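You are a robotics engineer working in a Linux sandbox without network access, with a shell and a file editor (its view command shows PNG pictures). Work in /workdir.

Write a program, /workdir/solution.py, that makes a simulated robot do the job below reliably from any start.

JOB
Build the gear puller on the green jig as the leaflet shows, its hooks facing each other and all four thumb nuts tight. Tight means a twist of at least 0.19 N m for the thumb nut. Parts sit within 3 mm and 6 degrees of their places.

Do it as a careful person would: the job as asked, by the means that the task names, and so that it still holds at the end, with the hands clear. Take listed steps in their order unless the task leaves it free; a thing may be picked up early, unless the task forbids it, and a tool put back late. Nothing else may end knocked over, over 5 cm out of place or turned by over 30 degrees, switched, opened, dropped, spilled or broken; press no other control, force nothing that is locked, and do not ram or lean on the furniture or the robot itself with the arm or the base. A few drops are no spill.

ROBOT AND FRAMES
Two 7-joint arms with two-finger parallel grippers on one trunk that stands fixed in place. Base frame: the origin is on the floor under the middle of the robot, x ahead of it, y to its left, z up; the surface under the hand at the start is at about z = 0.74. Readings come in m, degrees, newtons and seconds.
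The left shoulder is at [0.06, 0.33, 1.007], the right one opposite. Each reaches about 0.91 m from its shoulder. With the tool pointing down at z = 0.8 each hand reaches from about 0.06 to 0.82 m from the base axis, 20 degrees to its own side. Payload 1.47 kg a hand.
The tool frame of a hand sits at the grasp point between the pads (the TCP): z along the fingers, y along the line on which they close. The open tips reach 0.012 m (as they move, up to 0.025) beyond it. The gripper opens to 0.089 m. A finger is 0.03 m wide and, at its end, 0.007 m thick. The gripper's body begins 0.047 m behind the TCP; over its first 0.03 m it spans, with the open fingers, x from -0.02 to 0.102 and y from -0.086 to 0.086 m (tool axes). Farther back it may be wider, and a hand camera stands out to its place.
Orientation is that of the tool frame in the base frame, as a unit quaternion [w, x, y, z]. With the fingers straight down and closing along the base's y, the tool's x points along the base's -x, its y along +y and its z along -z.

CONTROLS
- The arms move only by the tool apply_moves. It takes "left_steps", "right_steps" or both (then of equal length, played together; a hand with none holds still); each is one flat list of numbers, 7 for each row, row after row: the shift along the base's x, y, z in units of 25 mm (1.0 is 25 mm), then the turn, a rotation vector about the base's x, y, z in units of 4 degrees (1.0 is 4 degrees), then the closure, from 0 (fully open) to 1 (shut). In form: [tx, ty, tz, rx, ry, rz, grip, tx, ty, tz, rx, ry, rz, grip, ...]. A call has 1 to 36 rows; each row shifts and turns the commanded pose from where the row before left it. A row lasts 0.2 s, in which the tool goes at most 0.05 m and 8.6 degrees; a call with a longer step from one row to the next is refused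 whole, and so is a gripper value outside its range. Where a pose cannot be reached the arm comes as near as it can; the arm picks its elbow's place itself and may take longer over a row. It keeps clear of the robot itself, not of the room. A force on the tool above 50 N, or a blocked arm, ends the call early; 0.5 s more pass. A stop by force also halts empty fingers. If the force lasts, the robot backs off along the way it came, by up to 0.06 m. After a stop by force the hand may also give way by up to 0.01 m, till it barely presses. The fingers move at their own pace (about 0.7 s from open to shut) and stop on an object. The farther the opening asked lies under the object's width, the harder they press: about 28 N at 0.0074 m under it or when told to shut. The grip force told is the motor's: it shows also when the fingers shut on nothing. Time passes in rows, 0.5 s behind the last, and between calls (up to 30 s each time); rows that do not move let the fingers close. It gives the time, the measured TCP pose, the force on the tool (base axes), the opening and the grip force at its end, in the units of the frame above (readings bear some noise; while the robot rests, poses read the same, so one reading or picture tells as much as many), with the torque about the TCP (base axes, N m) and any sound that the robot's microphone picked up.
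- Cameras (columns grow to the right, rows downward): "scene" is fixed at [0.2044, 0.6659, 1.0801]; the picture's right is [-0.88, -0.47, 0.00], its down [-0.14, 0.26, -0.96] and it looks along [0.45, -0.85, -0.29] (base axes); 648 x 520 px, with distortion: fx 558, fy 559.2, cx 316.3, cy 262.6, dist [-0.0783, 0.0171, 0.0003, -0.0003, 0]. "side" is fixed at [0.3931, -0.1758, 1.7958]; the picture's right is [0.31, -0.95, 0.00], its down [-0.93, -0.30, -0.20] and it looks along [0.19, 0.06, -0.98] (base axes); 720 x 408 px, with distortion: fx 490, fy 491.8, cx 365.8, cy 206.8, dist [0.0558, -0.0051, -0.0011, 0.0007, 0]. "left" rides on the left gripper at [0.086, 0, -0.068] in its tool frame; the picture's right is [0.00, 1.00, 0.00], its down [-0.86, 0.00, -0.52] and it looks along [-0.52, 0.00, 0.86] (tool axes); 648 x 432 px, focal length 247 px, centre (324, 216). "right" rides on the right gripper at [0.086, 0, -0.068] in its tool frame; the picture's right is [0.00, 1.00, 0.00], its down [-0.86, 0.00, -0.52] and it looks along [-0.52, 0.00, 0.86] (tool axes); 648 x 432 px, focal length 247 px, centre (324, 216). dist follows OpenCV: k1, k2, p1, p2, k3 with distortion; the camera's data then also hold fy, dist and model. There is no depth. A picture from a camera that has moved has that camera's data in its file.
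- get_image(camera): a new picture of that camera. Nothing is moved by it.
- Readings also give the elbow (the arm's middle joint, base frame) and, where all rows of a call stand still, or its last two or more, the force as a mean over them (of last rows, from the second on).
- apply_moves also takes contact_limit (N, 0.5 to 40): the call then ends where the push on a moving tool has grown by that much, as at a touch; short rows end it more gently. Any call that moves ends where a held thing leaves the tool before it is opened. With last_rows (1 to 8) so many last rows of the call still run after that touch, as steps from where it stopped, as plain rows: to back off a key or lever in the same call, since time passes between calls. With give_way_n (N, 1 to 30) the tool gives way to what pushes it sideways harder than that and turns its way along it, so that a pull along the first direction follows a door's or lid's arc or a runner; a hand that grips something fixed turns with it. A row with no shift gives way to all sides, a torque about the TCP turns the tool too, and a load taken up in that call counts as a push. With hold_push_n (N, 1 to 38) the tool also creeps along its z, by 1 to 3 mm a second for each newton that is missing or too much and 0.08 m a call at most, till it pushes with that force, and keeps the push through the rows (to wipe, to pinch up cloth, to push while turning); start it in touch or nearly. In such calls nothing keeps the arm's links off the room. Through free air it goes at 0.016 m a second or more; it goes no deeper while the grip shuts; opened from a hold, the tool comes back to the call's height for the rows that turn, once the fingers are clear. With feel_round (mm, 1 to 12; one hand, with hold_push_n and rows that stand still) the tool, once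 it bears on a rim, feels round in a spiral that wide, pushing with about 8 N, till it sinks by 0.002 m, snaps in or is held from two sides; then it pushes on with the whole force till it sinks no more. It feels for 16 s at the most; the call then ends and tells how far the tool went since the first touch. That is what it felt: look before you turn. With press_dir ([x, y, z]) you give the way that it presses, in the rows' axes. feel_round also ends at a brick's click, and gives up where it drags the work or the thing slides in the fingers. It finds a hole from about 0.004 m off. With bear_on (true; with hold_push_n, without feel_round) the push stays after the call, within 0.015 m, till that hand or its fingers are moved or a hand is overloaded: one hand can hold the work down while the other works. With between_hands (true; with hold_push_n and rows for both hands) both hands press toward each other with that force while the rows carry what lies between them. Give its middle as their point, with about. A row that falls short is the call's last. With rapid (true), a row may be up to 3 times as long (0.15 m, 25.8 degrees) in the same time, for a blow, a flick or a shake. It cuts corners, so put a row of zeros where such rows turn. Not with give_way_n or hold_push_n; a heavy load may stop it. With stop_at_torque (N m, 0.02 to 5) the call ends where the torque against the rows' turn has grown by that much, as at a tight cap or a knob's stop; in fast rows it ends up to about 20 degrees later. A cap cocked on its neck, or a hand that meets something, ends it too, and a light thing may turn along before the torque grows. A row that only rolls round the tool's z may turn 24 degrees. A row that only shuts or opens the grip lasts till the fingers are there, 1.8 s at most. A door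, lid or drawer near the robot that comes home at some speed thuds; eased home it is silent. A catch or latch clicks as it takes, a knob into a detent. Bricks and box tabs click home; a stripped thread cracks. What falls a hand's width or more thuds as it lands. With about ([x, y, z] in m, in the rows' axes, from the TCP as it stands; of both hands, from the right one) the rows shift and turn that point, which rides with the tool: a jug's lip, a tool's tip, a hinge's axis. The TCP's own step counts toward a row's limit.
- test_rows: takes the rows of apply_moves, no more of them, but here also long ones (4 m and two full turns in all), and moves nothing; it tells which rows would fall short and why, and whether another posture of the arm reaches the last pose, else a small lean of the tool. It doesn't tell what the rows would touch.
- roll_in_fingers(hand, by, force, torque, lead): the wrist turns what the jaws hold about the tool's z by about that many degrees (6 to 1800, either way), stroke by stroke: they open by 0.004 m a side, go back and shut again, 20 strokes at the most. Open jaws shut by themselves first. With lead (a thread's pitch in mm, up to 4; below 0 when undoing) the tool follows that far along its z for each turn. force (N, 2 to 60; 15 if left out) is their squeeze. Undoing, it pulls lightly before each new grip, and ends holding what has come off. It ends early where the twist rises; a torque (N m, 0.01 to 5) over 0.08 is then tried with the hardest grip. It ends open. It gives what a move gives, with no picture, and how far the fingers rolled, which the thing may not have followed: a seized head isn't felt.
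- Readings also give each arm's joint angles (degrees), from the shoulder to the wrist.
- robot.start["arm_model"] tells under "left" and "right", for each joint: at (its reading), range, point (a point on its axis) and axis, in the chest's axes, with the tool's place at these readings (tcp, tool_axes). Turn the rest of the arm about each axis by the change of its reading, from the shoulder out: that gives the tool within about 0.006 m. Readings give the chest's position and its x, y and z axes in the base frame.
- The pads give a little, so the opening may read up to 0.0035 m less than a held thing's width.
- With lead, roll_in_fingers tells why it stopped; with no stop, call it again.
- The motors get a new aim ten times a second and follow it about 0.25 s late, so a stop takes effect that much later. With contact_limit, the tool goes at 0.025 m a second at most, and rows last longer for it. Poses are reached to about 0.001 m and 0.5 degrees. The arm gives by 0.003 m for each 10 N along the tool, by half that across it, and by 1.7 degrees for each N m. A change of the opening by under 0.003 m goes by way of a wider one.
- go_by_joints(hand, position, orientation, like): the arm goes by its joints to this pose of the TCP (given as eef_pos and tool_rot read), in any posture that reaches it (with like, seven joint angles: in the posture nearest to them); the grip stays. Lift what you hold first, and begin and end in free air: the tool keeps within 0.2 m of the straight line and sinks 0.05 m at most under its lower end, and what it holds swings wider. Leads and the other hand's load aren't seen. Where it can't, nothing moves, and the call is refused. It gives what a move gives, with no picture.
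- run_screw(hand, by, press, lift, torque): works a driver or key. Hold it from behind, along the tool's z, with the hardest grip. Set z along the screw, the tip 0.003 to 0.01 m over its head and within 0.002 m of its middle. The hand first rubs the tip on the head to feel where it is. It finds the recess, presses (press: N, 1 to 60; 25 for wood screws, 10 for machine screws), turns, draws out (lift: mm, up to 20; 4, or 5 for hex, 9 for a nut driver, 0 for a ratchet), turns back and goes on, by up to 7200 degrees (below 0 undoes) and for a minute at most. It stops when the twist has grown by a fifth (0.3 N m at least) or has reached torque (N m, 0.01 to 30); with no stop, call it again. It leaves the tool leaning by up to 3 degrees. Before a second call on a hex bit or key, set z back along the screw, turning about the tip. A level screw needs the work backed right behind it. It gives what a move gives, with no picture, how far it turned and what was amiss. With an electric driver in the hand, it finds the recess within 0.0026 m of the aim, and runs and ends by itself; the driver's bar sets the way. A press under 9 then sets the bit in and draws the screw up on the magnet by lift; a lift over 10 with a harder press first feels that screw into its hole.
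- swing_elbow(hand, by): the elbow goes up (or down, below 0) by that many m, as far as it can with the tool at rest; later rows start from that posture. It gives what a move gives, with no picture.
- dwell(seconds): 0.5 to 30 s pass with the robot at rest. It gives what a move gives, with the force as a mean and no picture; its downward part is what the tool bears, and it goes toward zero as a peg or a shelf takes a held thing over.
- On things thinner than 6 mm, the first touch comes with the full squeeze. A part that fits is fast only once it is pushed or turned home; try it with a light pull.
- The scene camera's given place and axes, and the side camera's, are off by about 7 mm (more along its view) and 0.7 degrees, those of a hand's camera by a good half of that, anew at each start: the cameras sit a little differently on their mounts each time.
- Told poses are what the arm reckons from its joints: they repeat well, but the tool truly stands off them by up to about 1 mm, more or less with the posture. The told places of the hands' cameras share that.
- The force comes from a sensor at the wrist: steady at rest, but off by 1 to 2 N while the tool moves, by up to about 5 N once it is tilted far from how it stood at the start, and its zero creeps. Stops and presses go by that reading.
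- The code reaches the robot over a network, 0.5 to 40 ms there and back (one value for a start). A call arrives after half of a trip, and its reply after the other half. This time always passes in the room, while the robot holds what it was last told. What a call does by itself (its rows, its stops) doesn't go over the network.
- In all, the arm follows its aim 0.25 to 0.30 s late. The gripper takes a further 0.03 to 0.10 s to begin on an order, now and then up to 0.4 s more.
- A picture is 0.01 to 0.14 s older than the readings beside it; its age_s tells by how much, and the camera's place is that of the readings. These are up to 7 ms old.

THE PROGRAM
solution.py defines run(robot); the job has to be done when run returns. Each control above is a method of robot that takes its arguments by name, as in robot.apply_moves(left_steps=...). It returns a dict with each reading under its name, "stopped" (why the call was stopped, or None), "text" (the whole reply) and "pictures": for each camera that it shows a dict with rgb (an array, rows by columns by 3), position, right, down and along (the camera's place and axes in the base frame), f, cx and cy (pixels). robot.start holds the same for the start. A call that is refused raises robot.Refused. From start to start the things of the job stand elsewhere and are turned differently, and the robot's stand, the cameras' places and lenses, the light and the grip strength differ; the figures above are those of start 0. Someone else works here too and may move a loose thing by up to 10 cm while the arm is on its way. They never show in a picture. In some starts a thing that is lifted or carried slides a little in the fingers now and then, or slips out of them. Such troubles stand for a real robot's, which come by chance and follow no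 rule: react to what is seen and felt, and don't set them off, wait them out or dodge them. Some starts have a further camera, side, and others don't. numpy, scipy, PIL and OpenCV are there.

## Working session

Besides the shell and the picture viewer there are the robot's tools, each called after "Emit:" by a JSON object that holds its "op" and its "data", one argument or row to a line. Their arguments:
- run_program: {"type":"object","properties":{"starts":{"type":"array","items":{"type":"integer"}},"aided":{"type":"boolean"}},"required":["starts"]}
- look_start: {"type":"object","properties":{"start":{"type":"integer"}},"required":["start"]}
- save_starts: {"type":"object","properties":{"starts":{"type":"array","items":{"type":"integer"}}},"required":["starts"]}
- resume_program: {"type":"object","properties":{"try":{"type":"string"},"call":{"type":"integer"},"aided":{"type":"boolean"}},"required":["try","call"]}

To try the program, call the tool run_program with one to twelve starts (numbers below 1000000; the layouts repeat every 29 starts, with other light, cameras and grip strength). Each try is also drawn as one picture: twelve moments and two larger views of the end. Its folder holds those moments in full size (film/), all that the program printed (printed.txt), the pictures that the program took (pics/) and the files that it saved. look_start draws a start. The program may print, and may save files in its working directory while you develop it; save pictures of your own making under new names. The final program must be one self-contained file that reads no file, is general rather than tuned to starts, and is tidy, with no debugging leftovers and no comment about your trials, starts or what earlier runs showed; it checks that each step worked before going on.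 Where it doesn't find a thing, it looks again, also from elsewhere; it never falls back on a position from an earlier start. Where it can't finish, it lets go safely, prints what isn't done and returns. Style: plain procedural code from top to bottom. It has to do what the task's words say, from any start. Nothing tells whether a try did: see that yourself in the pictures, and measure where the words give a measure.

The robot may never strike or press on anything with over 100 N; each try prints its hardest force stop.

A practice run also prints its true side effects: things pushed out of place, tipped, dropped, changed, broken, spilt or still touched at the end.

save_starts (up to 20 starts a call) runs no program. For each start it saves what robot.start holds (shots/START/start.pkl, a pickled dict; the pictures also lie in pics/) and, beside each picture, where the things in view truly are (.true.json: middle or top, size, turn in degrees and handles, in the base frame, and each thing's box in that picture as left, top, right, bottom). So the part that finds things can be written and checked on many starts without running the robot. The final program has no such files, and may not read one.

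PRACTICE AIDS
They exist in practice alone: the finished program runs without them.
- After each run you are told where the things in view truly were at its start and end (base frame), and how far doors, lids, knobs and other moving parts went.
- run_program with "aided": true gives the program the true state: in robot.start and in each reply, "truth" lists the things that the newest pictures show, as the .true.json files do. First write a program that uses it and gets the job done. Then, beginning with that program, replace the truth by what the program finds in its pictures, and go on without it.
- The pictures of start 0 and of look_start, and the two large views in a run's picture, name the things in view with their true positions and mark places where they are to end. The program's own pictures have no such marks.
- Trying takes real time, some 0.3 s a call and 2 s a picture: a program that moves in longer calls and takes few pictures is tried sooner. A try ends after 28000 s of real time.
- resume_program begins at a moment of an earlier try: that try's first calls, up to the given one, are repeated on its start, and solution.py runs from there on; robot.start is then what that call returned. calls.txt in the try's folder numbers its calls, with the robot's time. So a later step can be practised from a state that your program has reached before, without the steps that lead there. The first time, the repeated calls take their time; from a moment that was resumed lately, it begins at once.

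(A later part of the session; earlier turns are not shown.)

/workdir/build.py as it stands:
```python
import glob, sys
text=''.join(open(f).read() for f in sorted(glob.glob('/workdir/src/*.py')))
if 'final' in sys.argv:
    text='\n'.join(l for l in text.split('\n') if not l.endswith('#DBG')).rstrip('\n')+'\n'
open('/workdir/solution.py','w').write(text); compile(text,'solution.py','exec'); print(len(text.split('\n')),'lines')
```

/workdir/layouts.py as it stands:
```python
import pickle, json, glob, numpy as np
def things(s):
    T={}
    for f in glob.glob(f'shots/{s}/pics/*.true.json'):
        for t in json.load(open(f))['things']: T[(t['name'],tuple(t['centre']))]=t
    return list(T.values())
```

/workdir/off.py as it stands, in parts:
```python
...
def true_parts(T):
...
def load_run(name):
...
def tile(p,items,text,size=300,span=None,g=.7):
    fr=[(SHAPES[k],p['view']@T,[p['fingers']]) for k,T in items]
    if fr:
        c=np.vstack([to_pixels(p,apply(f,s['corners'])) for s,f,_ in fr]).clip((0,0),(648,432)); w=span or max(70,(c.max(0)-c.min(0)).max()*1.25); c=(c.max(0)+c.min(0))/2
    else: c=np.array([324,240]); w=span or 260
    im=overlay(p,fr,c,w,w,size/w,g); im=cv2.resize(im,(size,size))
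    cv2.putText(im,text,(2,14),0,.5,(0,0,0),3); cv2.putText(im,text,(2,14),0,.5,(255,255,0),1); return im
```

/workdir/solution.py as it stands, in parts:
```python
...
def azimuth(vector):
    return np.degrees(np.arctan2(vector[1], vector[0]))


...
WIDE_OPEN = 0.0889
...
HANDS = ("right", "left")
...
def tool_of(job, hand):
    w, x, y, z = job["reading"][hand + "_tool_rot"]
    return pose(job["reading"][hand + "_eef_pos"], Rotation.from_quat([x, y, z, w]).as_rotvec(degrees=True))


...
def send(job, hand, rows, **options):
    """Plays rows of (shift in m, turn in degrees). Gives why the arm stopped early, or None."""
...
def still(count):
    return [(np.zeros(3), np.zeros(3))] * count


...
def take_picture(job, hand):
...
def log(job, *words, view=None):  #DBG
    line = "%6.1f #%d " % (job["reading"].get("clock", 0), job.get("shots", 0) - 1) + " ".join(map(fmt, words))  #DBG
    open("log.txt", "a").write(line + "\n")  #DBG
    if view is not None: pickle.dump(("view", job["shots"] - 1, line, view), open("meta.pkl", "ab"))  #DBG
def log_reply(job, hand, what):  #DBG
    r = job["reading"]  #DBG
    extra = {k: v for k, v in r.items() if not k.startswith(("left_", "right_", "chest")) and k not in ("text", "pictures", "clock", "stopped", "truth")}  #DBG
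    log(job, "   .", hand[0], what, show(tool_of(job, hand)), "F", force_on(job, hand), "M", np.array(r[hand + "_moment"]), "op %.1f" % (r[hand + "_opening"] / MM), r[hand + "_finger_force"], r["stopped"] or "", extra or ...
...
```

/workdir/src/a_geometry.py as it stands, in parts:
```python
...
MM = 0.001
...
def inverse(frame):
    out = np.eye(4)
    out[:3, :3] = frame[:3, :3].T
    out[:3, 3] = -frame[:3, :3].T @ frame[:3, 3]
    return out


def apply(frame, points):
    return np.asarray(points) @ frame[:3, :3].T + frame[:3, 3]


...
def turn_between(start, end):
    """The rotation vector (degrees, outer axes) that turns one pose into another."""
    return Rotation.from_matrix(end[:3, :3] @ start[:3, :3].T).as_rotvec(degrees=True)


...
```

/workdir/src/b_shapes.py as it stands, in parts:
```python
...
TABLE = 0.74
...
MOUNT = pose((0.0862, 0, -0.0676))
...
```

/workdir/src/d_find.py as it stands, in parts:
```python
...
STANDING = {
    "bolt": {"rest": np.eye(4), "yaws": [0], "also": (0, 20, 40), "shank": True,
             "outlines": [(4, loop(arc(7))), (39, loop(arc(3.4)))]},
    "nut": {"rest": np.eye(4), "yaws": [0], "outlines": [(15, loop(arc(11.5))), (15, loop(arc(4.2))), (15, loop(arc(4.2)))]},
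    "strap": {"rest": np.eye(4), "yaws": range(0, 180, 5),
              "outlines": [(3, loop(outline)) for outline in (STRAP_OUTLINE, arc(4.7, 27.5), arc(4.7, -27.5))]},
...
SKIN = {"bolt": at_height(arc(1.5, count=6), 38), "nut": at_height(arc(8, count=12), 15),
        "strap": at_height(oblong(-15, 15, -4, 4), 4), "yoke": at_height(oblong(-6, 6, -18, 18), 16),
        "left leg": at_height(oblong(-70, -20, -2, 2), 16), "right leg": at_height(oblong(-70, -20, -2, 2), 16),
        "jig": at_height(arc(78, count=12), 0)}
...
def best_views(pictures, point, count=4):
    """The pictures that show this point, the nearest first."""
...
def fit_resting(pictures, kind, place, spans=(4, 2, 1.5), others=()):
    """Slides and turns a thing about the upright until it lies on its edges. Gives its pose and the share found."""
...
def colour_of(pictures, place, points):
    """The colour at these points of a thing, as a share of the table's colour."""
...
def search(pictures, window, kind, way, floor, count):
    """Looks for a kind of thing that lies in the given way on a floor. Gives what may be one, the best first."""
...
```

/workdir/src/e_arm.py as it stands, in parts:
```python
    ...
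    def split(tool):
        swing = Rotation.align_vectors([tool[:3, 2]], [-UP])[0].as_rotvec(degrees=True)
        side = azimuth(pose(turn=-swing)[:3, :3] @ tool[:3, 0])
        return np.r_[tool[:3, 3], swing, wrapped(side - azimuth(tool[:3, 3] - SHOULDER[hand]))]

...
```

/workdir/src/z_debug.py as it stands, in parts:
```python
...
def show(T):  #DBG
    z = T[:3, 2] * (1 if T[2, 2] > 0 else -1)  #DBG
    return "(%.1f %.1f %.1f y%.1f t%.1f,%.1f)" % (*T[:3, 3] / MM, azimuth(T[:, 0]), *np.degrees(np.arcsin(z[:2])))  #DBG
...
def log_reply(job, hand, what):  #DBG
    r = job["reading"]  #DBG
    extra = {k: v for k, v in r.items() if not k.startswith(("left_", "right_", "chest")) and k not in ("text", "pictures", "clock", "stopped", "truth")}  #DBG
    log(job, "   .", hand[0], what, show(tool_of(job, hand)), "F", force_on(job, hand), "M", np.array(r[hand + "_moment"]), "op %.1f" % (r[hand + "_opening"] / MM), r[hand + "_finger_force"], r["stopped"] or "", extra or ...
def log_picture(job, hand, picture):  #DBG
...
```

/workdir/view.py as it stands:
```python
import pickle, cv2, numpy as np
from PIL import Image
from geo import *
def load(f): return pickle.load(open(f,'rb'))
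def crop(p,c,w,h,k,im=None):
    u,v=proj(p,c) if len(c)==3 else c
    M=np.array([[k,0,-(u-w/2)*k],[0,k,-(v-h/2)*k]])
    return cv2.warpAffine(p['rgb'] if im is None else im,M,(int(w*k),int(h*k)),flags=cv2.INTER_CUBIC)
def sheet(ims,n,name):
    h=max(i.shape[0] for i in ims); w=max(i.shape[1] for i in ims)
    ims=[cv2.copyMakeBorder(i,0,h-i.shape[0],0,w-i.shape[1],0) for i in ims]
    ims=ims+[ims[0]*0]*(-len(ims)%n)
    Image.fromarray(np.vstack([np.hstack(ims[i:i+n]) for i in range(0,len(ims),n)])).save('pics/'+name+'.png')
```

View /workdir/runs/006_start12/film.png

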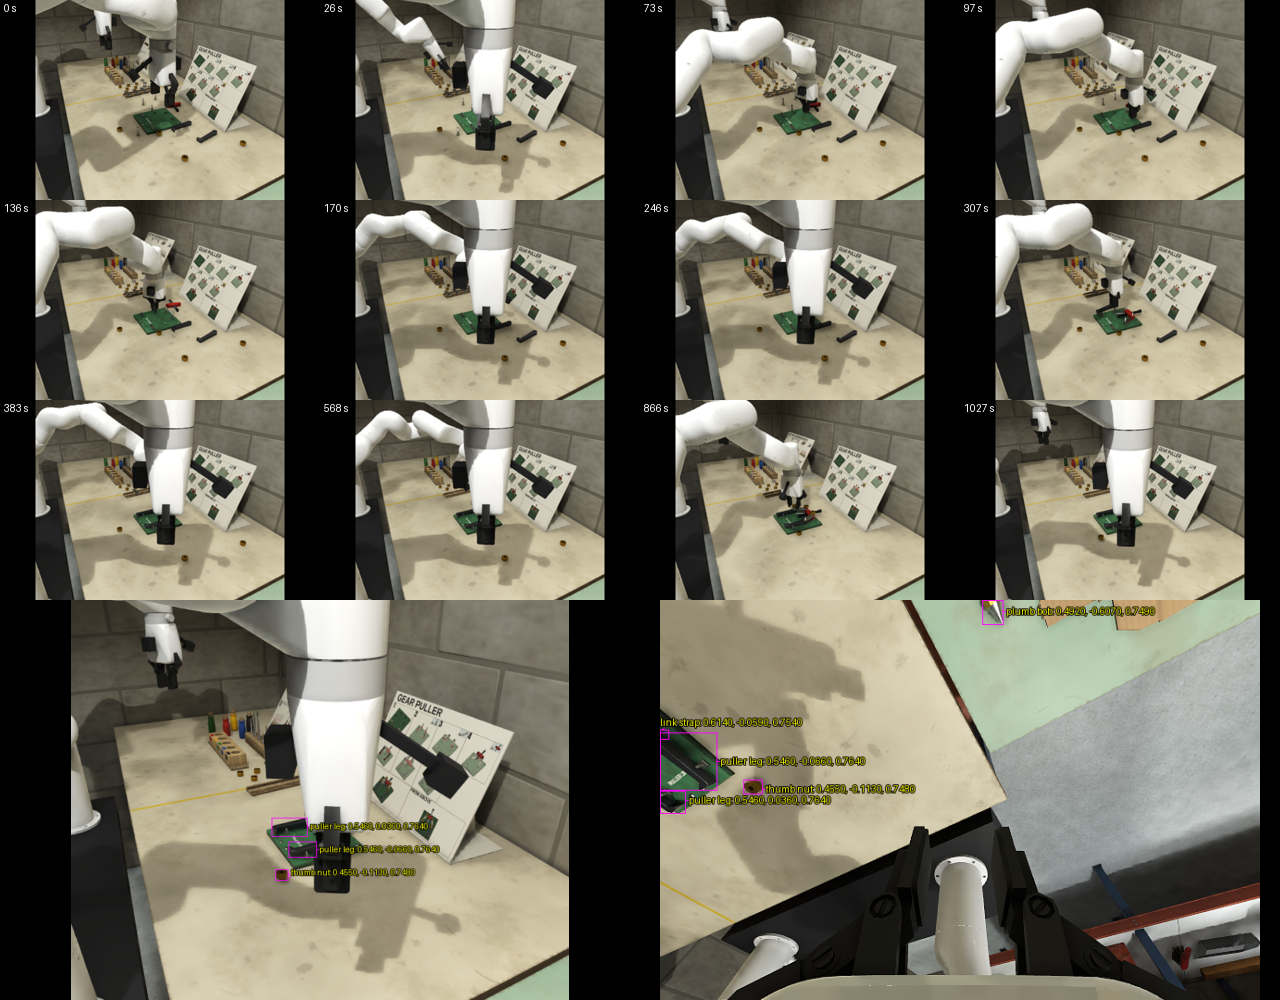

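```bash
cd /workdir && cat > t1.py <<'E'
exec(open('off.py').read())
get,views=load_run('006_start1')
P=[get(i) for i in range(12)]
for kind in ('left leg','right leg'):
    t=time.time()
    for th in search(P,(0.25,0.95,-.56,.44),kind,STANDING[kind],TABLE,5): print(kind,round(th['score'],2),show(th['pose']))
    print(time.time()-t)
tr=[p for k,p in true_parts(things(1)) if k=='right leg'][0]
V=best_views(P,apply(tr,(-.04,0,.01)))
print(fit_resting(V,'right leg',tr)[1], colour_of(V,tr,SKIN['right leg']))
sheet([tile(p,[('right leg',tr)],'',400) for p in V],4,'m')
E
python3 t1.py
```

```text
left leg 0.59 (668.1 -173.7 740.0 y1.5 t0.0,0.0)
left leg 0.37 (735.1 -44.6 740.0 y-96.5 t0.0,0.0)
left leg 0.26 (521.5 -508.1 740.0 y-177.1 t0.0,0.0)
left leg 0.23 (634.3 -508.3 740.0 y-176.9 t0.0,0.0)
1.7096912860870361
right leg 0.49 (667.8 -173.7 740.0 y1.6 t0.0,0.0)
right leg 0.41 (735.3 -46.8 740.0 y-95.9 t0.0,0.0)
right leg 0.31 (317.2 -498.9 740.0 y177.5 t0.0,0.0)
right leg 0.27 (588.0 -161.2 740.0 y-178.8 t0.0,0.0)
right leg 0.24 (730.6 -508.0 740.0 y-2.7 t0.0,0.0)
1.8003010749816895
0.35903263767165283 [0.35 0.37 0.46]
```

View /workdir/pics/m.png

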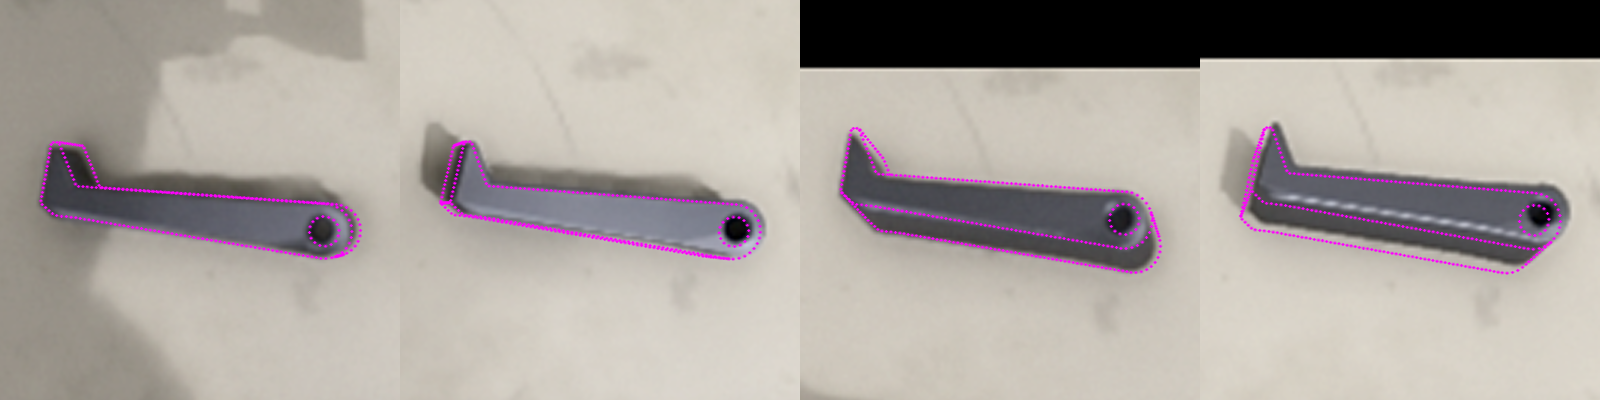

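```bash
cd /workdir && ls runs/006_start1/pics | head; cat runs/006_start1/pics/$(ls runs/006_start1/pics | grep json | sed -n 8p) | head -c 900; head -30 runs/006_start1/calls.txt | cut -c1-200; cat > t1.py <<'E'
exec(open('off.py').read())
get,views=load_run('006_start1')
files=[f for f in sorted(glob.glob('runs/006_start1/pics/*.png'),key=lambda f:int(f.split('/')[-1].split('_')[0])) if not f.split('/')[-1].startswith('000')]
for i in range(0,30):
    p=get(i); j=json.load(open(files[i][:-4]+'.json'))
    C=np.eye(4); C[:3,:3]=np.transpose([j['right'],j['down'],j['along']]); C[:3,3]=j['position']
    M=inverse(p['tool'])@C
    print(i,p['hand'],M[:3,3]/MM,turn_between(MOUNT,M),j.get('age_s'))
E
python3 t1.py
```

```text
000_left.json
000_left.png
000_right.json
000_right.png
000_scene.json
000_scene.png
000_side.json
000_side.png
005_right.json
005_right.png
{"position": [0.7417, -0.1099, 1.0208], "right": [-0.0012, -1.0, 0.0034], "down": [-0.9984, 0.0013, 0.0559], "along": [-0.0559, -0.0033, -0.9984], "f": 247.1, "cx": 324.0, "cy": 216.0, "age_s": 0.092}1 3.5 s go_by_joints
2 7.2 s go_by_joints
3 8.9 s apply_moves
4 8.9 s get_image
5 11.1 s apply_moves
6 11.2 s get_image
7 12.7 s apply_moves
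8 12.7 s get_image
9 15.1 s apply_moves
10 15.1 s get_image
11 17.3 s apply_moves
12 17.3 s get_image
13 18.7 s apply_moves
14 18.7 s get_image
15 22.0 s apply_moves
16 23.8 s apply_moves
17 23.8 s get_image
18 25.4 s apply_moves
19 25.4 s get_image
20 26.9 s apply_moves
21 27.0 s get_image
22 28.7 s apply_moves
23 28.7 s get_image
24 30.1 s apply_moves
25 30.1 s get_image
26 31.6 s apply_moves
27 31.6 s get_image
28 34.9 s apply_moves
29 50.4 s apply_moves
30 51.6 s go_by_joints
0 right [ 86.84  -1.47 -67.84] [-0.06  0.04 -0.12] 0.084
1 right [ 86.83  -1.38 -67.87] [-0.12  0.09 -0.01] 0.07
2 right [ 86.81  -1.15 -67.59] [-0.05 -0.03 -0.01] 0.081
3 right [ 86.86  -1.33 -67.75] [-0.09  0.06 -0.  ] 0.092
4 right [ 86.87  -0.99 -67.96] [-0.06  0.11  0.04] 0.068
5 right [ 86.89  -1.34 -67.85] [-0.12  0.08  0.  ] 0.095
6 left [ 86.75  -0.68 -67.24] [-0.05  0.04  0.01] 0.082
7 left [ 86.5   -0.32 -67.71] [ 0.04  0.1  -0.12] 0.066
8 left [ 86.71  -0.8  -67.38] [-0.09 -0.01 -0.06] 0.077
9 left [ 86.4   -0.91 -67.31] [-0.05  0.03 -0.1 ] 0.088
10 left [ 86.48  -0.96 -67.16] [-0.14 -0.05 -0.05] 0.071
11 left [ 87.01  -0.6  -67.1 ] [-0.13 -0.01 -0.1 ] 0.088
12 left [ 86.56  -1.08 -67.37] [-0.14  0.03 -0.02] 0.067
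13 left [ 86.44  -0.92 -67.39] [-0.09  0.14 -0.04] 0.069
14 left [ 86.47  -0.87 -67.27] [-0.12  0.07 -0.04] 0.096
15 left [ 86.26  -0.55 -67.28] [-0.    0.05  0.04] 0.084
16 left [ 86.52  -0.47 -67.6 ] [-0.05  0.03  0.06] 0.092
17 left [ 86.09  -0.75 -67.4 ] [-0.08  0.12  0.02] 0.094
18 left [ 86.82  -0.79 -67.4 ] [-0.06  0.03 -0.1 ] 0.086
19 left [ 86.75  -0.88 -67.14] [-0.11 -0.01  0.05] 0.095
20 left [ 86.84  -0.98 -67.38] [-0.07  0.03 -0.06] 0.082
21 left [ 86.63  -1.08 -67.43] [-0.11  0.11 -0.05] 0.085
22 left [ 86.66  -0.59 -67.29] [-0.07  0.02 -0.02] 0.084
23 left [ 86.51  -0.33 -67.33] [-0.    0.1   0.09] 0.092
24 left [ 86.57  -0.53 -67.15] [-0.01  0.01  0.1 ] 0.08
25 left [ 86.71  -0.8  -67.36] [-0.03  0.02 -0.03] 0.073
26 left [ 86.77  -0.79 -67.38] [-0.16  0.06 -0.  ] 0.078
27 left [ 86.77  -0.73 -67.49] [-0.16  0.12  0.05] 0.089
28 left [ 86.63  -0.98 -67.22] [-0.17  0.04  0.02] 0.082
29 left [ 86.46  -0.84 -67.37] [-0.01  0.05  0.08] 0.084
```

```bash
cd /workdir && grep -n -E 'SEAT|PICK|roll|down' runs/006_start12/log.txt | grep -A12 -m1 'PICK nut' | cut -c1-260; awk '$2>=500 && $2<=600' runs/006_start12/calls.txt | head -60 | tr '\n' ';'; grep -m3 -A12 'fingers rolled' runs/006_start12/log.txt | cut -c1-400 | head -24
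```

```text
429: 416.1 #80 PICK nut left True 0.0317 (394.1 -20.2 768.4 y-45.0 t0.0,0.0) 0.035
443: 430.5 #83 SEAT 0.0124 (639.4 16.3 804.5 y-29.6 t-0.1,0.0)
453: 439.8 #85 down [0.46 0.72 7.4]
454: 499.2 #86    . l roll (640.7 17.4 810.7 y159.6 t-0.9,-0.2) F [-0.20 0.10 0.00] M [-0.01 -0.04 -0.02] op 35.9 0.1  {'fingers rolled': 1070.0, 'strokes': 7}
476:fingers rolled: 1070.0
478: 499.2 #86 down [1.1 1.9 6.2]
479: 567.6 #86    . l roll (640.5 16.5 809.4 y159.4 t-0.4,0.9) F [-0.20 0.20 -0.20] M [-0.03 -0.04 -0.01] op 35.6 0.1  {'fingers rolled': 1080.0, 'strokes': 7}
501:fingers rolled: 1080.0
503: 567.6 #86 down [0.86 1.0 4.9]
504: 591.0 #86    . l roll (641.1 16.0 810.5 y-43.0 t-0.5,0.6) F [0.00 0.10 0.00] M [-0.01 -0.01 -0.02] op 35.9 0.1 the twist at the wrist rose to the torque asked for {'fingers rolled': 75.0, 'strokes': 2}
526:fingers rolled: 75.0
529: 591.0 #86 down [1.5 0.52 6.0]
533: 593.2 #87 PICK nut right True 3.09 (548.6 -299.2 768.4 y-0.2 t0.0,0.0) 0.035
339 567.6 s roll_in_fingers;340 591.0 s roll_in_fingers;341 591.7 s apply_moves;342 593.2 s apply_moves;343 593.3 s get_image;344 598.4 s apply_moves; 499.2 #86    . l roll (640.7 17.4 810.7 y159.6 t-0.9,-0.2) F [-0.20 0.10 0.00] M [-0.01 -0.04 -0.02] op 35.9 0.1  {'fingers rolled': 1070.0, 'strokes': 7}
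 499.2 #86 clock: 499.2
left_eef_pos: [0.6407, 0.0174, 0.8107]
left_tool_rot: [0.007, 0.177, 0.984, 0.003]
left_force: [-0.2, 0.1, 0.0]
left_mean force: [-0.15, -0.06, -0.06]
left_moment: [-0.01, -0.04, -0.02]
left_opening: 0.0359
left_finger_force: 0.1
left_joint angles: [6.5, 51.8, 33.8, 74.0, -30.3, 62.2, -156.6]
left_elbow: [0.3119, 0.2721, 1.1539]
right_eef_pos: [0.3605, -0.4998, 1.0501]
right_tool_rot: [0.002, 0.966, -0.26, 0.001]
--
fingers rolled: 1070.0
strokes: 7
 499.2 #86 down [1.1 1.9 6.2]
 567.6 #86    . l roll (640.5 16.5 809.4 y159.4 t-0.4,0.9) F [-0.20 0.20 -0.20] M [-0.03 -0.04 -0.01] op 35.6 0.1  {'fingers rolled': 1080.0, 'strokes': 7}
 567.6 #86 clock: 567.6
left_eef_pos: [0.6405, 0.0165, 0.8094]
left_tool_rot: [0.005, 0.179, 0.984, -0.007]
left_force: [-0.2, 0.2, -0.2]
left_mean force: [-0.14, 0.23, -0.12]
left_moment: [-0.03, -0.04, -0.01]
```

```bash
cd /workdir && sed -n 330,339p runs/006_start12/calls.txt; sed -n 445,453p runs/006_start12/log.txt | cut -c1-330; grep -m2 mount runs/006_start12/log.txt
cat > exp_nut.py <<'E'


def run(robot):
    job = {"robot": robot, "reading": robot.start, "grip": dict.fromkeys(HANDS, 0.0), "mount": dict.fromkeys(HANDS, MOUNT)}
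    hand = "left"
    job["grip"][hand] = 1.0
    t0 = tool_of(job, hand)
    centre = t0[:3, 3].copy()
    aim = t0.copy()
    def go(turn, dz, grip, lead_rows=0, per=24, **opt):
        n = max(1, int(np.ceil(abs(turn) / per)))
        job["grip"][hand] = grip
        rows = still(lead_rows) + [(np.array([0, 0, dz / n]), np.array([0, 0, turn / n]))] * n
        return send(job, hand, rows, **opt)
    closed, opened = 1 - 0.0195 / WIDE_OPEN, 1 - 0.031 / WIDE_OPEN
    log(job, "start", show(t0), np.array(job["reading"][hand + "_joint angles"]))
    go(0, 0, opened)
    go(150, 0, opened, per=8.5)
    total = 0
    for k in range(10):
        go(0, 0, closed)
        a = azimuth(tool_of(job, hand)[:, 0])
        try:
            stopped = go(-288, -0.001, closed, stop_at_torque=0.08)
        except robot.Refused as e:
            log(job, "refused", e)
            stopped = go(-288, -0.001, closed, per=8.5, stop_at_torque=0.08)
        turned = (a - azimuth(tool_of(job, hand)[:, 0])) % 360
        total += turned
        log(job, "stroke", turned, total)
        if stopped:
            break
        go(0, 0, opened)
        go(288, 0, opened, per=8.5)
    take_picture(job, hand)
    go(0, 0, 1.0)
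    for k in range(14):
        go(-3, 0, 1.0)
    take_picture(job, hand)
    go(0, 0, opened)
    go(0, 0, 1.0)
    for k in range(8):
        go(-4, 0, 1.0)
    go(0, 0, opened)
    go(0, 0.04, opened)
    take_picture(job, hand)
E
python3 build.py && cat exp_nut.py >> solution.py
```

```text
330 434.7 s apply_moves
331 435.5 s apply_moves
332 436.2 s apply_moves
333 436.9 s apply_moves
334 437.8 s apply_moves
335 437.8 s get_image
336 439.8 s apply_moves
337 439.8 s get_image
338 499.2 s roll_in_fingers
339 567.6 s roll_in_fingers
 433.7 #84 held 0.716 (0.1 0.0 28.4 y-44.6 t0.6,0.1) was (-0.0 -0.0 28.5 y-44.6 t-0.1,0.0) 0.024
 433.7 #84 jig [0.55 0.20 0.36 0.43 0.47 0.00 0.72 0.37 0.27 0.49 0.49 0.44] (575.2 -16.4 752.0 y-0.1 t0.0,0.0)
 434.7 #84    . l rows 2  (639.1 15.1 817.4 y-29.9 t0.1,-0.1) F [0.00 0.10 -0.20] M [-0.01 -0.01 0.00] op 24.0 27.2  {"left joints allow a turn about the tool's z of": [190.0, -200.0]}
 435.5 #84    . l rows 1  (640.9 15.3 817.8 y-29.3 t-0.3,0.1) F [-0.40 0.10 -0.20] M [-0.02 -0.07 0.00] op 24.0 27.6  {"left joints allow a turn about the tool's z of": [190.0, -200.0]}
 436.2 #84    . l rows 1  (638.1 15.4 817.4 y-29.9 t0.1,-0.1) F [-0.10 0.30 -0.50] M [-0.03 -0.03 -0.01] op 24.0 28.6  {"left joints allow a turn about the tool's z of": [190.0, -200.0]}
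 436.9 #84    . l rows 1  (640.2 15.9 817.8 y-29.8 t-0.1,0.5) F [-0.20 0.10 -0.40] M [-0.02 -0.03 -0.02] op 24.0 27.7  {"left joints allow a turn about the tool's z of": [190.0, -200.0]}
 437.8 #84    . l rows 1  (639.7 15.3 817.1 y-29.5 t-0.0,-0.5) F [-0.10 0.30 -0.20] M [-0.04 -0.02 -0.01] op 24.0 27.5  {"left joints allow a turn about the tool's z of": [190.0, -200.0]}
 439.8 #85    . l rows 12 {'contact_limit': 4} (640.1 16.2 811.9 y-29.5 t-0.3,0.2) F [0.10 0.70 0.20] M [-0.02 -0.08 -0.01] op 24.0 27.8 stopped in row 7 (left hand): the force on the tool changed by as much as was asked; the commanded pose now lies on the row's line, as far along as the tool got {"left joints allow a turn about
 439.8 #85 down [0.46 0.72 7.4]
  19.1 #5 mount right 0.849 [-1.5 -0.23 -5.4]
  32.9 #11 mount left 0.941 [-3.9 0.08 -5.1]
1199 lines
```

```bash
cd /workdir && python3 - <<'E'
s=open('exp_nut.py').read()
s=s.replace("go(288, 0, opened, per=8.5)","go(288, 0, opened, rapid=True)")
open('exp_nut.py','w').write(s)
s=open('src/z_debug.py').read()
s=s.replace('''k not in ("text", "pictures", "clock", "stopped", "truth")}''','''k not in ("text", "pictures", "clock", "stopped", "truth") and "joints allow" not in k}''').replace('r["stopped"] or ""','(r["stopped"] or "")[:110]')
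open('src/z_debug.py','w').write(s)
E
python3 build.py && cat exp_nut.py >> solution.py
```

```text
1199 lines
```

Emit:
{"op": "resume_program", "data": {
  "try": "006_start12",
  "call": 337,
  "aided": true
}}

```text
start 12: the program ran to its end; ended at 528 s after 62 calls; force stops 0; side effects: none; picture: runs/007_start12/film.png
truly, at the start (base frame, m): puller bolt middle [0.454, -0.083, 0.76], turned -46.0 degrees; puller bolt middle [0.58, 0.165, 0.76], turned 85.0 degrees; puller bolt middle [0.666, 0.195, 0.76], turned -33.0 degrees; puller bolt middle [0.592, 0.076, 0.76], turned -47.0 degrees; link strap middle [0.545, 0.312, 0.757], turned -83.0 degrees; link strap middle [0.596, 0.317, 0.757], turned -87.0 degrees; link strap middle [0.648, 0.321, 0.757], turned -82.0 degrees; link strap middle [0.7, 0.326, 0.757], turned -85.0 degrees; red puller yoke middle [0.718, 0.083, 0.748], turned 170.0 degrees; puller leg middle [0.651, -0.114, 0.748], turned 94.0 degrees; puller leg middle [0.707, -0.223, 0.748], turned -77.0 degrees; thumb nut middle [0.548, -0.299, 0.748], turned 158.0 degrees; thumb nut middle [0.535, -0.118, 0.748], turned 70.0 degrees; thumb nut middle [0.394, -0.02, 0.748], turned -14.0 degrees; thumb nut middle [0.802, -0.327, 0.748], turned 83.0 degrees; strap rest middle [0.622, 0.319, 0.747], turned 5.0 degrees
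truly, at the end (base frame, m): puller bolt middle [0.64, 0.017, 0.767], turned -41.0 degrees; puller bolt middle [0.59, 0.042, 0.767], turned 90.0 degrees; puller bolt middle [0.59, -0.071, 0.767], turned -30.0 degrees; puller bolt middle [0.64, -0.047, 0.767], turned -90.0 degrees; link strap middle [0.615, 0.029, 0.754], turned -27.0 degrees; link strap middle [0.615, -0.059, 0.774], turned 26.0 degrees; link strap middle [0.614, -0.059, 0.754], turned 26.0 degrees; link strap middle [0.615, 0.029, 0.774], turned -27.0 degrees; red puller yoke middle [0.638, -0.015, 0.764], turned -91.0 degrees; puller leg middle [0.547, 0.037, 0.764], turned 90.0 degrees; puller leg middle [0.546, -0.067, 0.764], turned -88.0 degrees; thumb nut middle [0.548, -0.299, 0.748], turned 158.0 degrees; thumb nut middle [0.535, -0.118, 0.748], turned 70.0 degrees; thumb nut middle [0.64, 0.017, 0.784], turned -36.0 degrees; thumb nut middle [0.802, -0.327, 0.748], turned 83.0 degrees; leaflet middle [0.883, -0.022, 0.882], turned -93.0 degrees
```

```bash
cd /workdir; cut -c1-230 runs/007_start12/log.txt | sed 's/   \. l rows//'
```

```text
 439.8 #-1 start (640.1 16.3 812.1 y-29.5 t-0.3,0.2) [32.6 46.8 -6.1 74.6 5.2 58.5 -3.9]
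 440.8 #-1  1  (639.8 15.3 812.0 y-29.5 t-0.3,0.2) F [-0.10 0.10 0.00] M [-0.02 -0.02 -0.01] op 30.8 0.1  
 444.9 #-1  18  (640.1 15.8 812.3 y120.4 t0.1,0.1) F [-0.30 0.30 0.00] M [-0.04 -0.06 -0.01] op 30.8 0.2  
 446.0 #-1  1  (640.0 15.4 812.2 y120.5 t0.1,-0.1) F [0.00 0.20 0.00] M [-0.01 -0.01 -0.01] op 24.0 17.9  
 448.9 #-1  12 {'stop_at_torque': 0.08} (639.5 15.6 811.6 y-167.8 t0.1,-0.1) F [-0.10 1.7 1.8] M [0.07 0.02 -0.01] op 24.0 17.7  
 448.9 #-1 stroke 288 288
 449.9 #-1  1  (639.8 15.4 810.2 y-167.7 t0.4,0.4) F [-0.20 0.20 0.00] M [-0.03 -0.04 -0.01] op 31.3 0  
 452.8 #-1  12 {'rapid': True} (639.4 14.9 811.1 y120.3 t0.2,0.1) F [-0.10 -0.10 0.00] M [0.01 -0.03 0.00] op 31.3 0  
 453.7 #-1  1  (639.9 15.1 811.4 y120.4 t0.2,0.1) F [-0.20 0.50 1.8] M [-0.01 0.00 0.00] op 24.0 15.9  
 457.1 #-1  12 {'stop_at_torque': 0.08} (639.4 15.7 810.4 y-168.0 t-0.1,-0.1) F [0.50 2.1 2.7] M [0.15 -0.02 0.01] op 24.0 15.8  
 457.1 #-1 stroke 288 577
 458.0 #-1  1  (639.3 14.8 809.2 y-167.7 t0.2,0.3) F [-0.40 0.10 -0.10] M [-0.01 -0.07 0.00] op 30.8 0.1  
 460.9 #-1  12 {'rapid': True} (640.0 15.1 810.0 y120.5 t0.1,0.2) F [0.00 0.10 0.20] M [-0.01 -0.01 -0.02] op 30.8 0  
 462.6 #-1  1  (640.0 15.7 809.9 y120.6 t0.4,-0.1) F [1.7 -0.20 0.10] M [-0.05 -0.12 0.00] op 24.0 16.1  
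 465.5 #-1  12 {'stop_at_torque': 0.08} (639.7 15.8 809.0 y-168.0 t-0.1,-0.1) F [0.90 2.6 2.0] M [0.08 -0.05 0.01] op 24.0 16.3  
 465.5 #-1 stroke 289 865
 466.4 #-1  1  (639.8 15.3 808.3 y-167.5 t0.2,0.3) F [-0.10 0.00 0.00] M [-0.01 -0.01 -0.01] op 31.3 0.2  
 469.3 #-1  12 {'rapid': True} (639.9 15.0 808.3 y120.7 t-0.0,-0.3) F [0.10 0.10 0.00] M [-0.01 0.00 -0.01] op 31.3 0.1  
 470.3 #-1  1  (640.0 15.5 808.5 y120.5 t-0.1,0.2) F [1.4 -0.80 0.00] M [-0.06 -0.10 -0.01] op 24.0 16.2  
 473.6 #-1  12 {'stop_at_torque': 0.08} (640.4 16.0 808.0 y-167.8 t-0.1,-0.0) F [0.20 2.8 1.8] M [0.13 -0.01 0.01] op 24.0 16.2  
 473.6 #-1 stroke 288 1.15e+03
 474.5 #-1  1  (639.8 14.7 806.9 y-167.9 t0.2,0.5) F [-0.20 0.20 0.20] M [-0.03 -0.03 0.00] op 31.3 0  
 477.4 #-1  12 {'rapid': True} (640.0 15.5 807.4 y120.5 t0.1,-0.1) F [0.00 -0.10 0.10] M [0.01 0.00 -0.01] op 31.3 0.1  
 478.4 #-1  1  (640.1 15.4 807.3 y120.5 t-0.1,0.1) F [2.1 -0.60 0.10] M [-0.07 -0.12 0.00] op 24.0 16.5  
 481.4 #-1  12 {'stop_at_torque': 0.08} (640.5 16.0 806.7 y-167.7 t0.1,0.1) F [0.70 2.9 1.1] M [0.09 -0.01 0.01] op 23.5 16.8  
 481.4 #-1 stroke 288 1.44e+03
 482.3 #-1  1  (639.7 15.1 805.5 y-167.8 t-0.0,-0.0) F [-0.30 0.10 -0.10] M [-0.01 -0.05 -0.01] op 30.8 0  
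 485.4 #-1  12 {'rapid': True} (639.5 15.2 806.2 y120.4 t0.1,-0.1) F [-0.50 0.20 0.20] M [-0.02 -0.08 -0.01] op 31.3 0.1  
 486.8 #-1  1  (640.2 15.6 806.6 y120.5 t0.1,-0.1) F [-0.10 0.80 2.1] M [-0.04 -0.03 -0.01] op 24.0 16.5  
 489.7 #-1  12 {'stop_at_torque': 0.08} (640.5 16.4 805.4 y-167.8 t0.2,0.1) F [1.1 2.7 2.1] M [0.11 -0.03 0.01] op 24.0 15.6  
 489.7 #-1 stroke 288 1.73e+03
 490.7 #-1  1  (639.9 15.2 804.5 y-167.9 t0.2,0.1) F [-0.20 0.20 0.10] M [-0.03 -0.04 -0.01] op 31.3 0.2  
 493.6 #-1  12 {'rapid': True} (639.7 14.7 805.2 y120.7 t0.1,-0.1) F [0.00 0.40 0.40] M [-0.05 -0.02 -0.01] op 31.3 0  
 494.5 #-1  1  (640.3 15.3 805.3 y120.3 t0.2,-0.1) F [-0.30 1.1 1.9] M [-0.02 -0.01 0.01] op 24.0 16.2  
 497.5 #-1  12 {'stop_at_torque': 0.08} (640.5 16.4 804.5 y-167.8 t0.1,0.2) F [0.60 3.4 2.0] M [0.08 -0.04 0.00] op 24.0 15.5  
 497.5 #-1 stroke 288 2.02e+03
 498.4 #-1  1  (639.6 15.7 804.0 y-167.7 t0.2,0.3) F [-0.20 0.10 0.10] M [-0.01 -0.03 -0.01] op 30.8 0.1  
 501.5 #-1  12 {'rapid': True} (640.0 15.5 803.8 y120.7 t0.2,-0.1) F [0.00 0.00 -0.10] M [-0.01 -0.02 -0.01] op 30.8 0  
 502.6 #-1  1  (640.2 15.6 803.9 y120.7 t0.1,-0.2) F [0.60 1.7 0.00] M [0.04 -0.06 0.00] op 24.0 15.8  
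 504.8 #-1  12 {'stop_at_torque': 0.08} (640.7 16.3 803.3 y-45.3 t-0.6,0.1) F [3.4 0.50 0.10] M [-0.03 -0.08 -0.08] op 23.5 15.6 stopped in row 9 (left hand): the torque grew by the amount asked; the commanded pose is n
 504.8 #-1 stroke 166 2.18e+03
 505.5 #0  1  (640.7 16.3 803.3 y-45.2 t-0.7,0.2) F [3.3 0.40 0.20] M [0.01 -0.05 -0.06] op 23.5 27.1  
 506.2 #0  1  (640.7 16.2 803.3 y-47.8 t-0.6,0.1) F [3.4 -0.30 0.00] M [0.01 -0.06 0.08] op 23.5 26.6  
 507.0 #0  1  (640.6 16.2 803.3 y-50.6 t-0.7,0.2) F [3.4 -0.60 0.00] M [-0.03 -0.02 0.10] op 23.5 26.9  
 507.7 #0  1  (640.8 16.2 803.3 y-53.5 t-0.5,0.1) F [2.8 -0.40 0.00] M [-0.05 -0.09 0.13] op 23.5 27  
 508.4 #0  1  (640.7 16.3 803.3 y-56.5 t-0.7,0.2) F [3.6 -0.90 0.00] M [-0.02 -0.04 0.12] op 23.5 26.7  
 509.2 #0  1  (640.7 16.2 803.2 y-59.5 t-0.5,0.1) F [2.9 -0.60 0.10] M [-0.06 -0.10 0.15] op 23.5 27.2  
 509.9 #0  1  (640.6 16.2 803.2 y-62.6 t-0.6,0.3) F [3.3 -0.40 0.10] M [-0.07 -0.09 0.18] op 23.5 26.8  
 510.6 #0  1  (640.8 16.0 803.2 y-65.3 t-0.5,0.2) F [3.9 -1.3 -0.30] M [-0.07 -0.06 0.18] op 23.5 27.1  
 511.3 #0  1  (640.8 16.1 803.2 y-68.4 t-0.3,0.4) F [2.1 -1.5 0.00] M [-0.08 -0.15 0.19] op 23.5 27.5  
 512.1 #0  1  (640.7 16.1 803.2 y-71.2 t-0.6,0.4) F [3.4 -1.0 0.10] M [-0.04 -0.08 0.22] op 23.5 26.7  
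 512.8 #0  1  (640.7 16.0 803.1 y-74.6 t-0.3,0.4) F [2.2 -1.6 0.10] M [-0.06 -0.17 0.22] op 24.0 26.3  
 513.5 #0  1  (640.6 16.4 803.0 y-77.3 t-0.6,0.6) F [2.3 -1.6 0.00] M [-0.06 -0.13 0.23] op 24.0 26.5  
 514.3 #0  1  (640.6 16.2 802.8 y-80.2 t-0.5,0.3) F [1.0 -0.20 -0.20] M [-0.07 -0.04 0.19] op 24.0 26.7  
 515.8 #0  1  (640.5 16.2 802.7 y-83.7 t-0.3,0.3) F [1.3 -0.80 0.00] M [-0.02 -0.11 0.08] op 23.5 26.7  
 517.3 #0  1  (640.4 16.5 803.0 y-86.8 t-0.3,0.3) F [0.20 0.40 -0.30] M [-0.01 -0.03 0.12] op 23.5 27.1  
 519.0 #1  1  (640.4 16.3 803.4 y-86.8 t-0.3,0.3) F [-0.20 0.10 -0.20] M [-0.01 -0.05 -0.01] op 30.5 0  
 519.9 #1  1  (640.5 16.3 803.4 y-86.6 t-0.3,0.3) F [-0.30 0.20 -0.10] M [-0.02 -0.02 0.02] op 23.5 27.7  
 520.6 #1  1  (640.5 16.5 803.3 y-90.1 t-0.2,0.4) F [-0.30 0.90 0.00] M [-0.06 -0.03 0.21] op 23.5 28.3  
 521.4 #1  1  (640.6 16.5 803.3 y-94.3 t-0.1,0.5) F [-0.40 -0.10 0.10] M [-0.03 -0.04 0.24] op 24.0 28.1  
 522.1 #1  1  (640.5 16.3 803.2 y-98.6 t-0.1,0.4) F [-0.20 0.40 0.00] M [-0.05 -0.01 0.16] op 24.0 27.9  
 522.8 #1  1  (640.5 16.4 803.2 y-102.2 t-0.0,0.4) F [-0.30 0.30 -0.10] M [-0.04 -0.03 0.16] op 24.0 28.8  
 523.6 #1  1  (640.5 16.9 803.1 y-106.4 t0.0,0.3) F [-0.40 0.80 0.00] M [-0.01 -0.03 0.16] op 24.0 27.9  
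 524.3 #1  1  (640.5 17.0 802.9 y-110.5 t-0.2,0.5) F [0.90 1.5 0.00] M [0.00 0.02 0.17] op 24.0 27.9  
 525.0 #1  1  (640.3 16.5 802.7 y-114.7 t-0.2,0.4) F [0.50 0.70 -0.10] M [-0.01 0.00 0.12] op 23.5 27.8  
 525.7 #1  1  (640.3 16.3 802.6 y-118.3 t-0.1,0.5) F [-0.10 -0.20 -0.10] M [-0.03 -0.01 0.20] op 23.5 28.5  
 526.7 #1  1  (640.3 16.2 802.6 y-118.9 t-0.1,0.5) F [-0.10 0.10 -0.10] M [-0.01 -0.02 -0.02] op 30.5 0  
 528.2 #1  1  (639.7 16.9 841.4 y-118.9 t-0.1,0.5) F [-0.20 0.20 -0.20] M [-0.01 -0.04 -0.02] op 30.5 0.2  
```

```bash
cd /workdir && grep -h -o 'op [0-9.]* 2[0-9.]*' runs/006_start1/log.txt | awk '{s+=$3;n++} END {print s/n}'; grep -h -o 'op [0-9.]* 2[0-9.]*' runs/006_start22/log.txt | awk '{s+=$3;n++} END {print s/n}'; grep -h -o 'op [0-9.]* 2[0-9.]*' runs/006_start12/log.txt | awk '{s+=$3;n++} END {print s/n}'
cat > exp_nut.py <<'E'


def run(robot):
    job = {"robot": robot, "reading": robot.start, "grip": dict.fromkeys(HANDS, 0.0), "mount": dict.fromkeys(HANDS, MOUNT)}
    hand = "left"
    def go(turn, dz, grip, lead_rows=0, per=24, **opt):
        n = max(1, int(np.ceil(abs(turn) / per)))
        job["grip"][hand] = grip
        rows = still(lead_rows) + [(np.array([0, 0, dz / n]), np.array([0, 0, turn / n]))] * n
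        return send(job, hand, rows, **opt)
    def truth(T=None):
        T = T or job["reading"].get("truth") or []
        log(job, "   truth", [(t["name"][-4:], t["yaw"], t["centre"][2]) for t in T if abs(t["centre"][0] - .64) < .005 and abs(t["centre"][1] - .017) < .005])
    closed, opened = 1 - 0.0195 / WIDE_OPEN, 1 - 0.030 / WIDE_OPEN
    go(0, 0, opened)
    go(168, 0, opened)
    for k in range(10):
        go(0, 0, closed)
        stopped = go(-336, -0.0011, closed, stop_at_torque=0.08)
        truth()
        if stopped:
            break
        go(0, 0, opened)
        go(336, 0, opened)
    take_picture(job, hand)
    truth(job["truth"])
    for limit in (0.12, 0.18, 0.22, 0.25, 0.28, 0.31, 0.35, 0.45):
        go(0, 0, opened)
        go(20, 0, opened)
        go(0, 0, 1.0)
        log(job, "LIMIT", limit)
        go(-60, 0, 1.0, per=3, stop_at_torque=limit)
        log(job, job["reading"]["stopped"])
        truth()
        take_picture(job, hand)
        truth(job["truth"])
    go(0, 0, opened)
    for per in (8, 24):
        go(120, 0, opened)
        go(0, 0, 1.0)
        go(-120, 0, 1.0, per=per, stop_at_torque=0.45)
        go(0, 0, opened)
        take_picture(job, hand)
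        truth(job["truth"])
    job["reading"] = robot.roll_in_fingers(hand=hand, by=90, torque=0.6, force=60)
    log_reply(job, hand, "roll")
    take_picture(job, hand)
    truth(job["truth"])
    go(0, 0.04, opened)
    take_picture(job, hand)
E
python3 build.py && cat exp_nut.py >> solution.py
```

```text
20.9319
27.9012
27.4915
1199 lines
```

Emit:
{"op": "resume_program", "data": {
  "try": "006_start12",
  "call": 337,
  "aided": true
}}

```text
start 12: the program ran to its end; ended at 579 s after 84 calls; force stops 0; side effects: none; picture: runs/008_start12/film.png
truly, at the start (base frame, m): puller bolt middle [0.454, -0.083, 0.76], turned -46.0 degrees; puller bolt middle [0.58, 0.165, 0.76], turned 85.0 degrees; puller bolt middle [0.666, 0.195, 0.76], turned -33.0 degrees; puller bolt middle [0.592, 0.076, 0.76], turned -47.0 degrees; link strap middle [0.545, 0.312, 0.757], turned -83.0 degrees; link strap middle [0.596, 0.317, 0.757], turned -87.0 degrees; link strap middle [0.648, 0.321, 0.757], turned -82.0 degrees; link strap middle [0.7, 0.326, 0.757], turned -85.0 degrees; red puller yoke middle [0.718, 0.083, 0.748], turned 170.0 degrees; puller leg middle [0.651, -0.114, 0.748], turned 94.0 degrees; puller leg middle [0.707, -0.223, 0.748], turned -77.0 degrees; thumb nut middle [0.548, -0.299, 0.748], turned 158.0 degrees; thumb nut middle [0.535, -0.118, 0.748], turned 70.0 degrees; thumb nut middle [0.394, -0.02, 0.748], turned -14.0 degrees; thumb nut middle [0.802, -0.327, 0.748], turned 83.0 degrees; strap rest middle [0.622, 0.319, 0.747], turned 5.0 degrees
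truly, at the end (base frame, m): puller bolt middle [0.64, 0.017, 0.767], turned -42.0 degrees; puller bolt middle [0.59, 0.042, 0.767], turned 90.0 degrees; puller bolt middle [0.59, -0.071, 0.767], turned -30.0 degrees; puller bolt middle [0.64, -0.047, 0.767], turned -90.0 degrees; link strap middle [0.615, 0.029, 0.754], turned -28.0 degrees; link strap middle [0.614, -0.059, 0.774], turned 25.0 degrees; link strap middle [0.614, -0.059, 0.754], turned 26.0 degrees; link strap middle [0.615, 0.03, 0.774], turned -28.0 degrees; red puller yoke middle [0.638, -0.015, 0.764], turned -91.0 degrees; puller leg middle [0.547, 0.038, 0.764], turned 90.0 degrees; puller leg middle [0.546, -0.067, 0.764], turned -88.0 degrees; thumb nut middle [0.548, -0.299, 0.748], turned 158.0 degrees; thumb nut middle [0.535, -0.118, 0.748], turned 70.0 degrees; thumb nut middle [0.64, 0.017, 0.784], turned -40.0 degrees; thumb nut middle [0.802, -0.327, 0.748], turned 83.0 degrees; leaflet middle [0.883, -0.022, 0.882], turned -93.0 degrees
truly, parts that move: brown mailer left inner wall turns from 90 (shut) to 0 (open) degrees: 0 at the start, 0 to 0 on the way, 0 at the end
```

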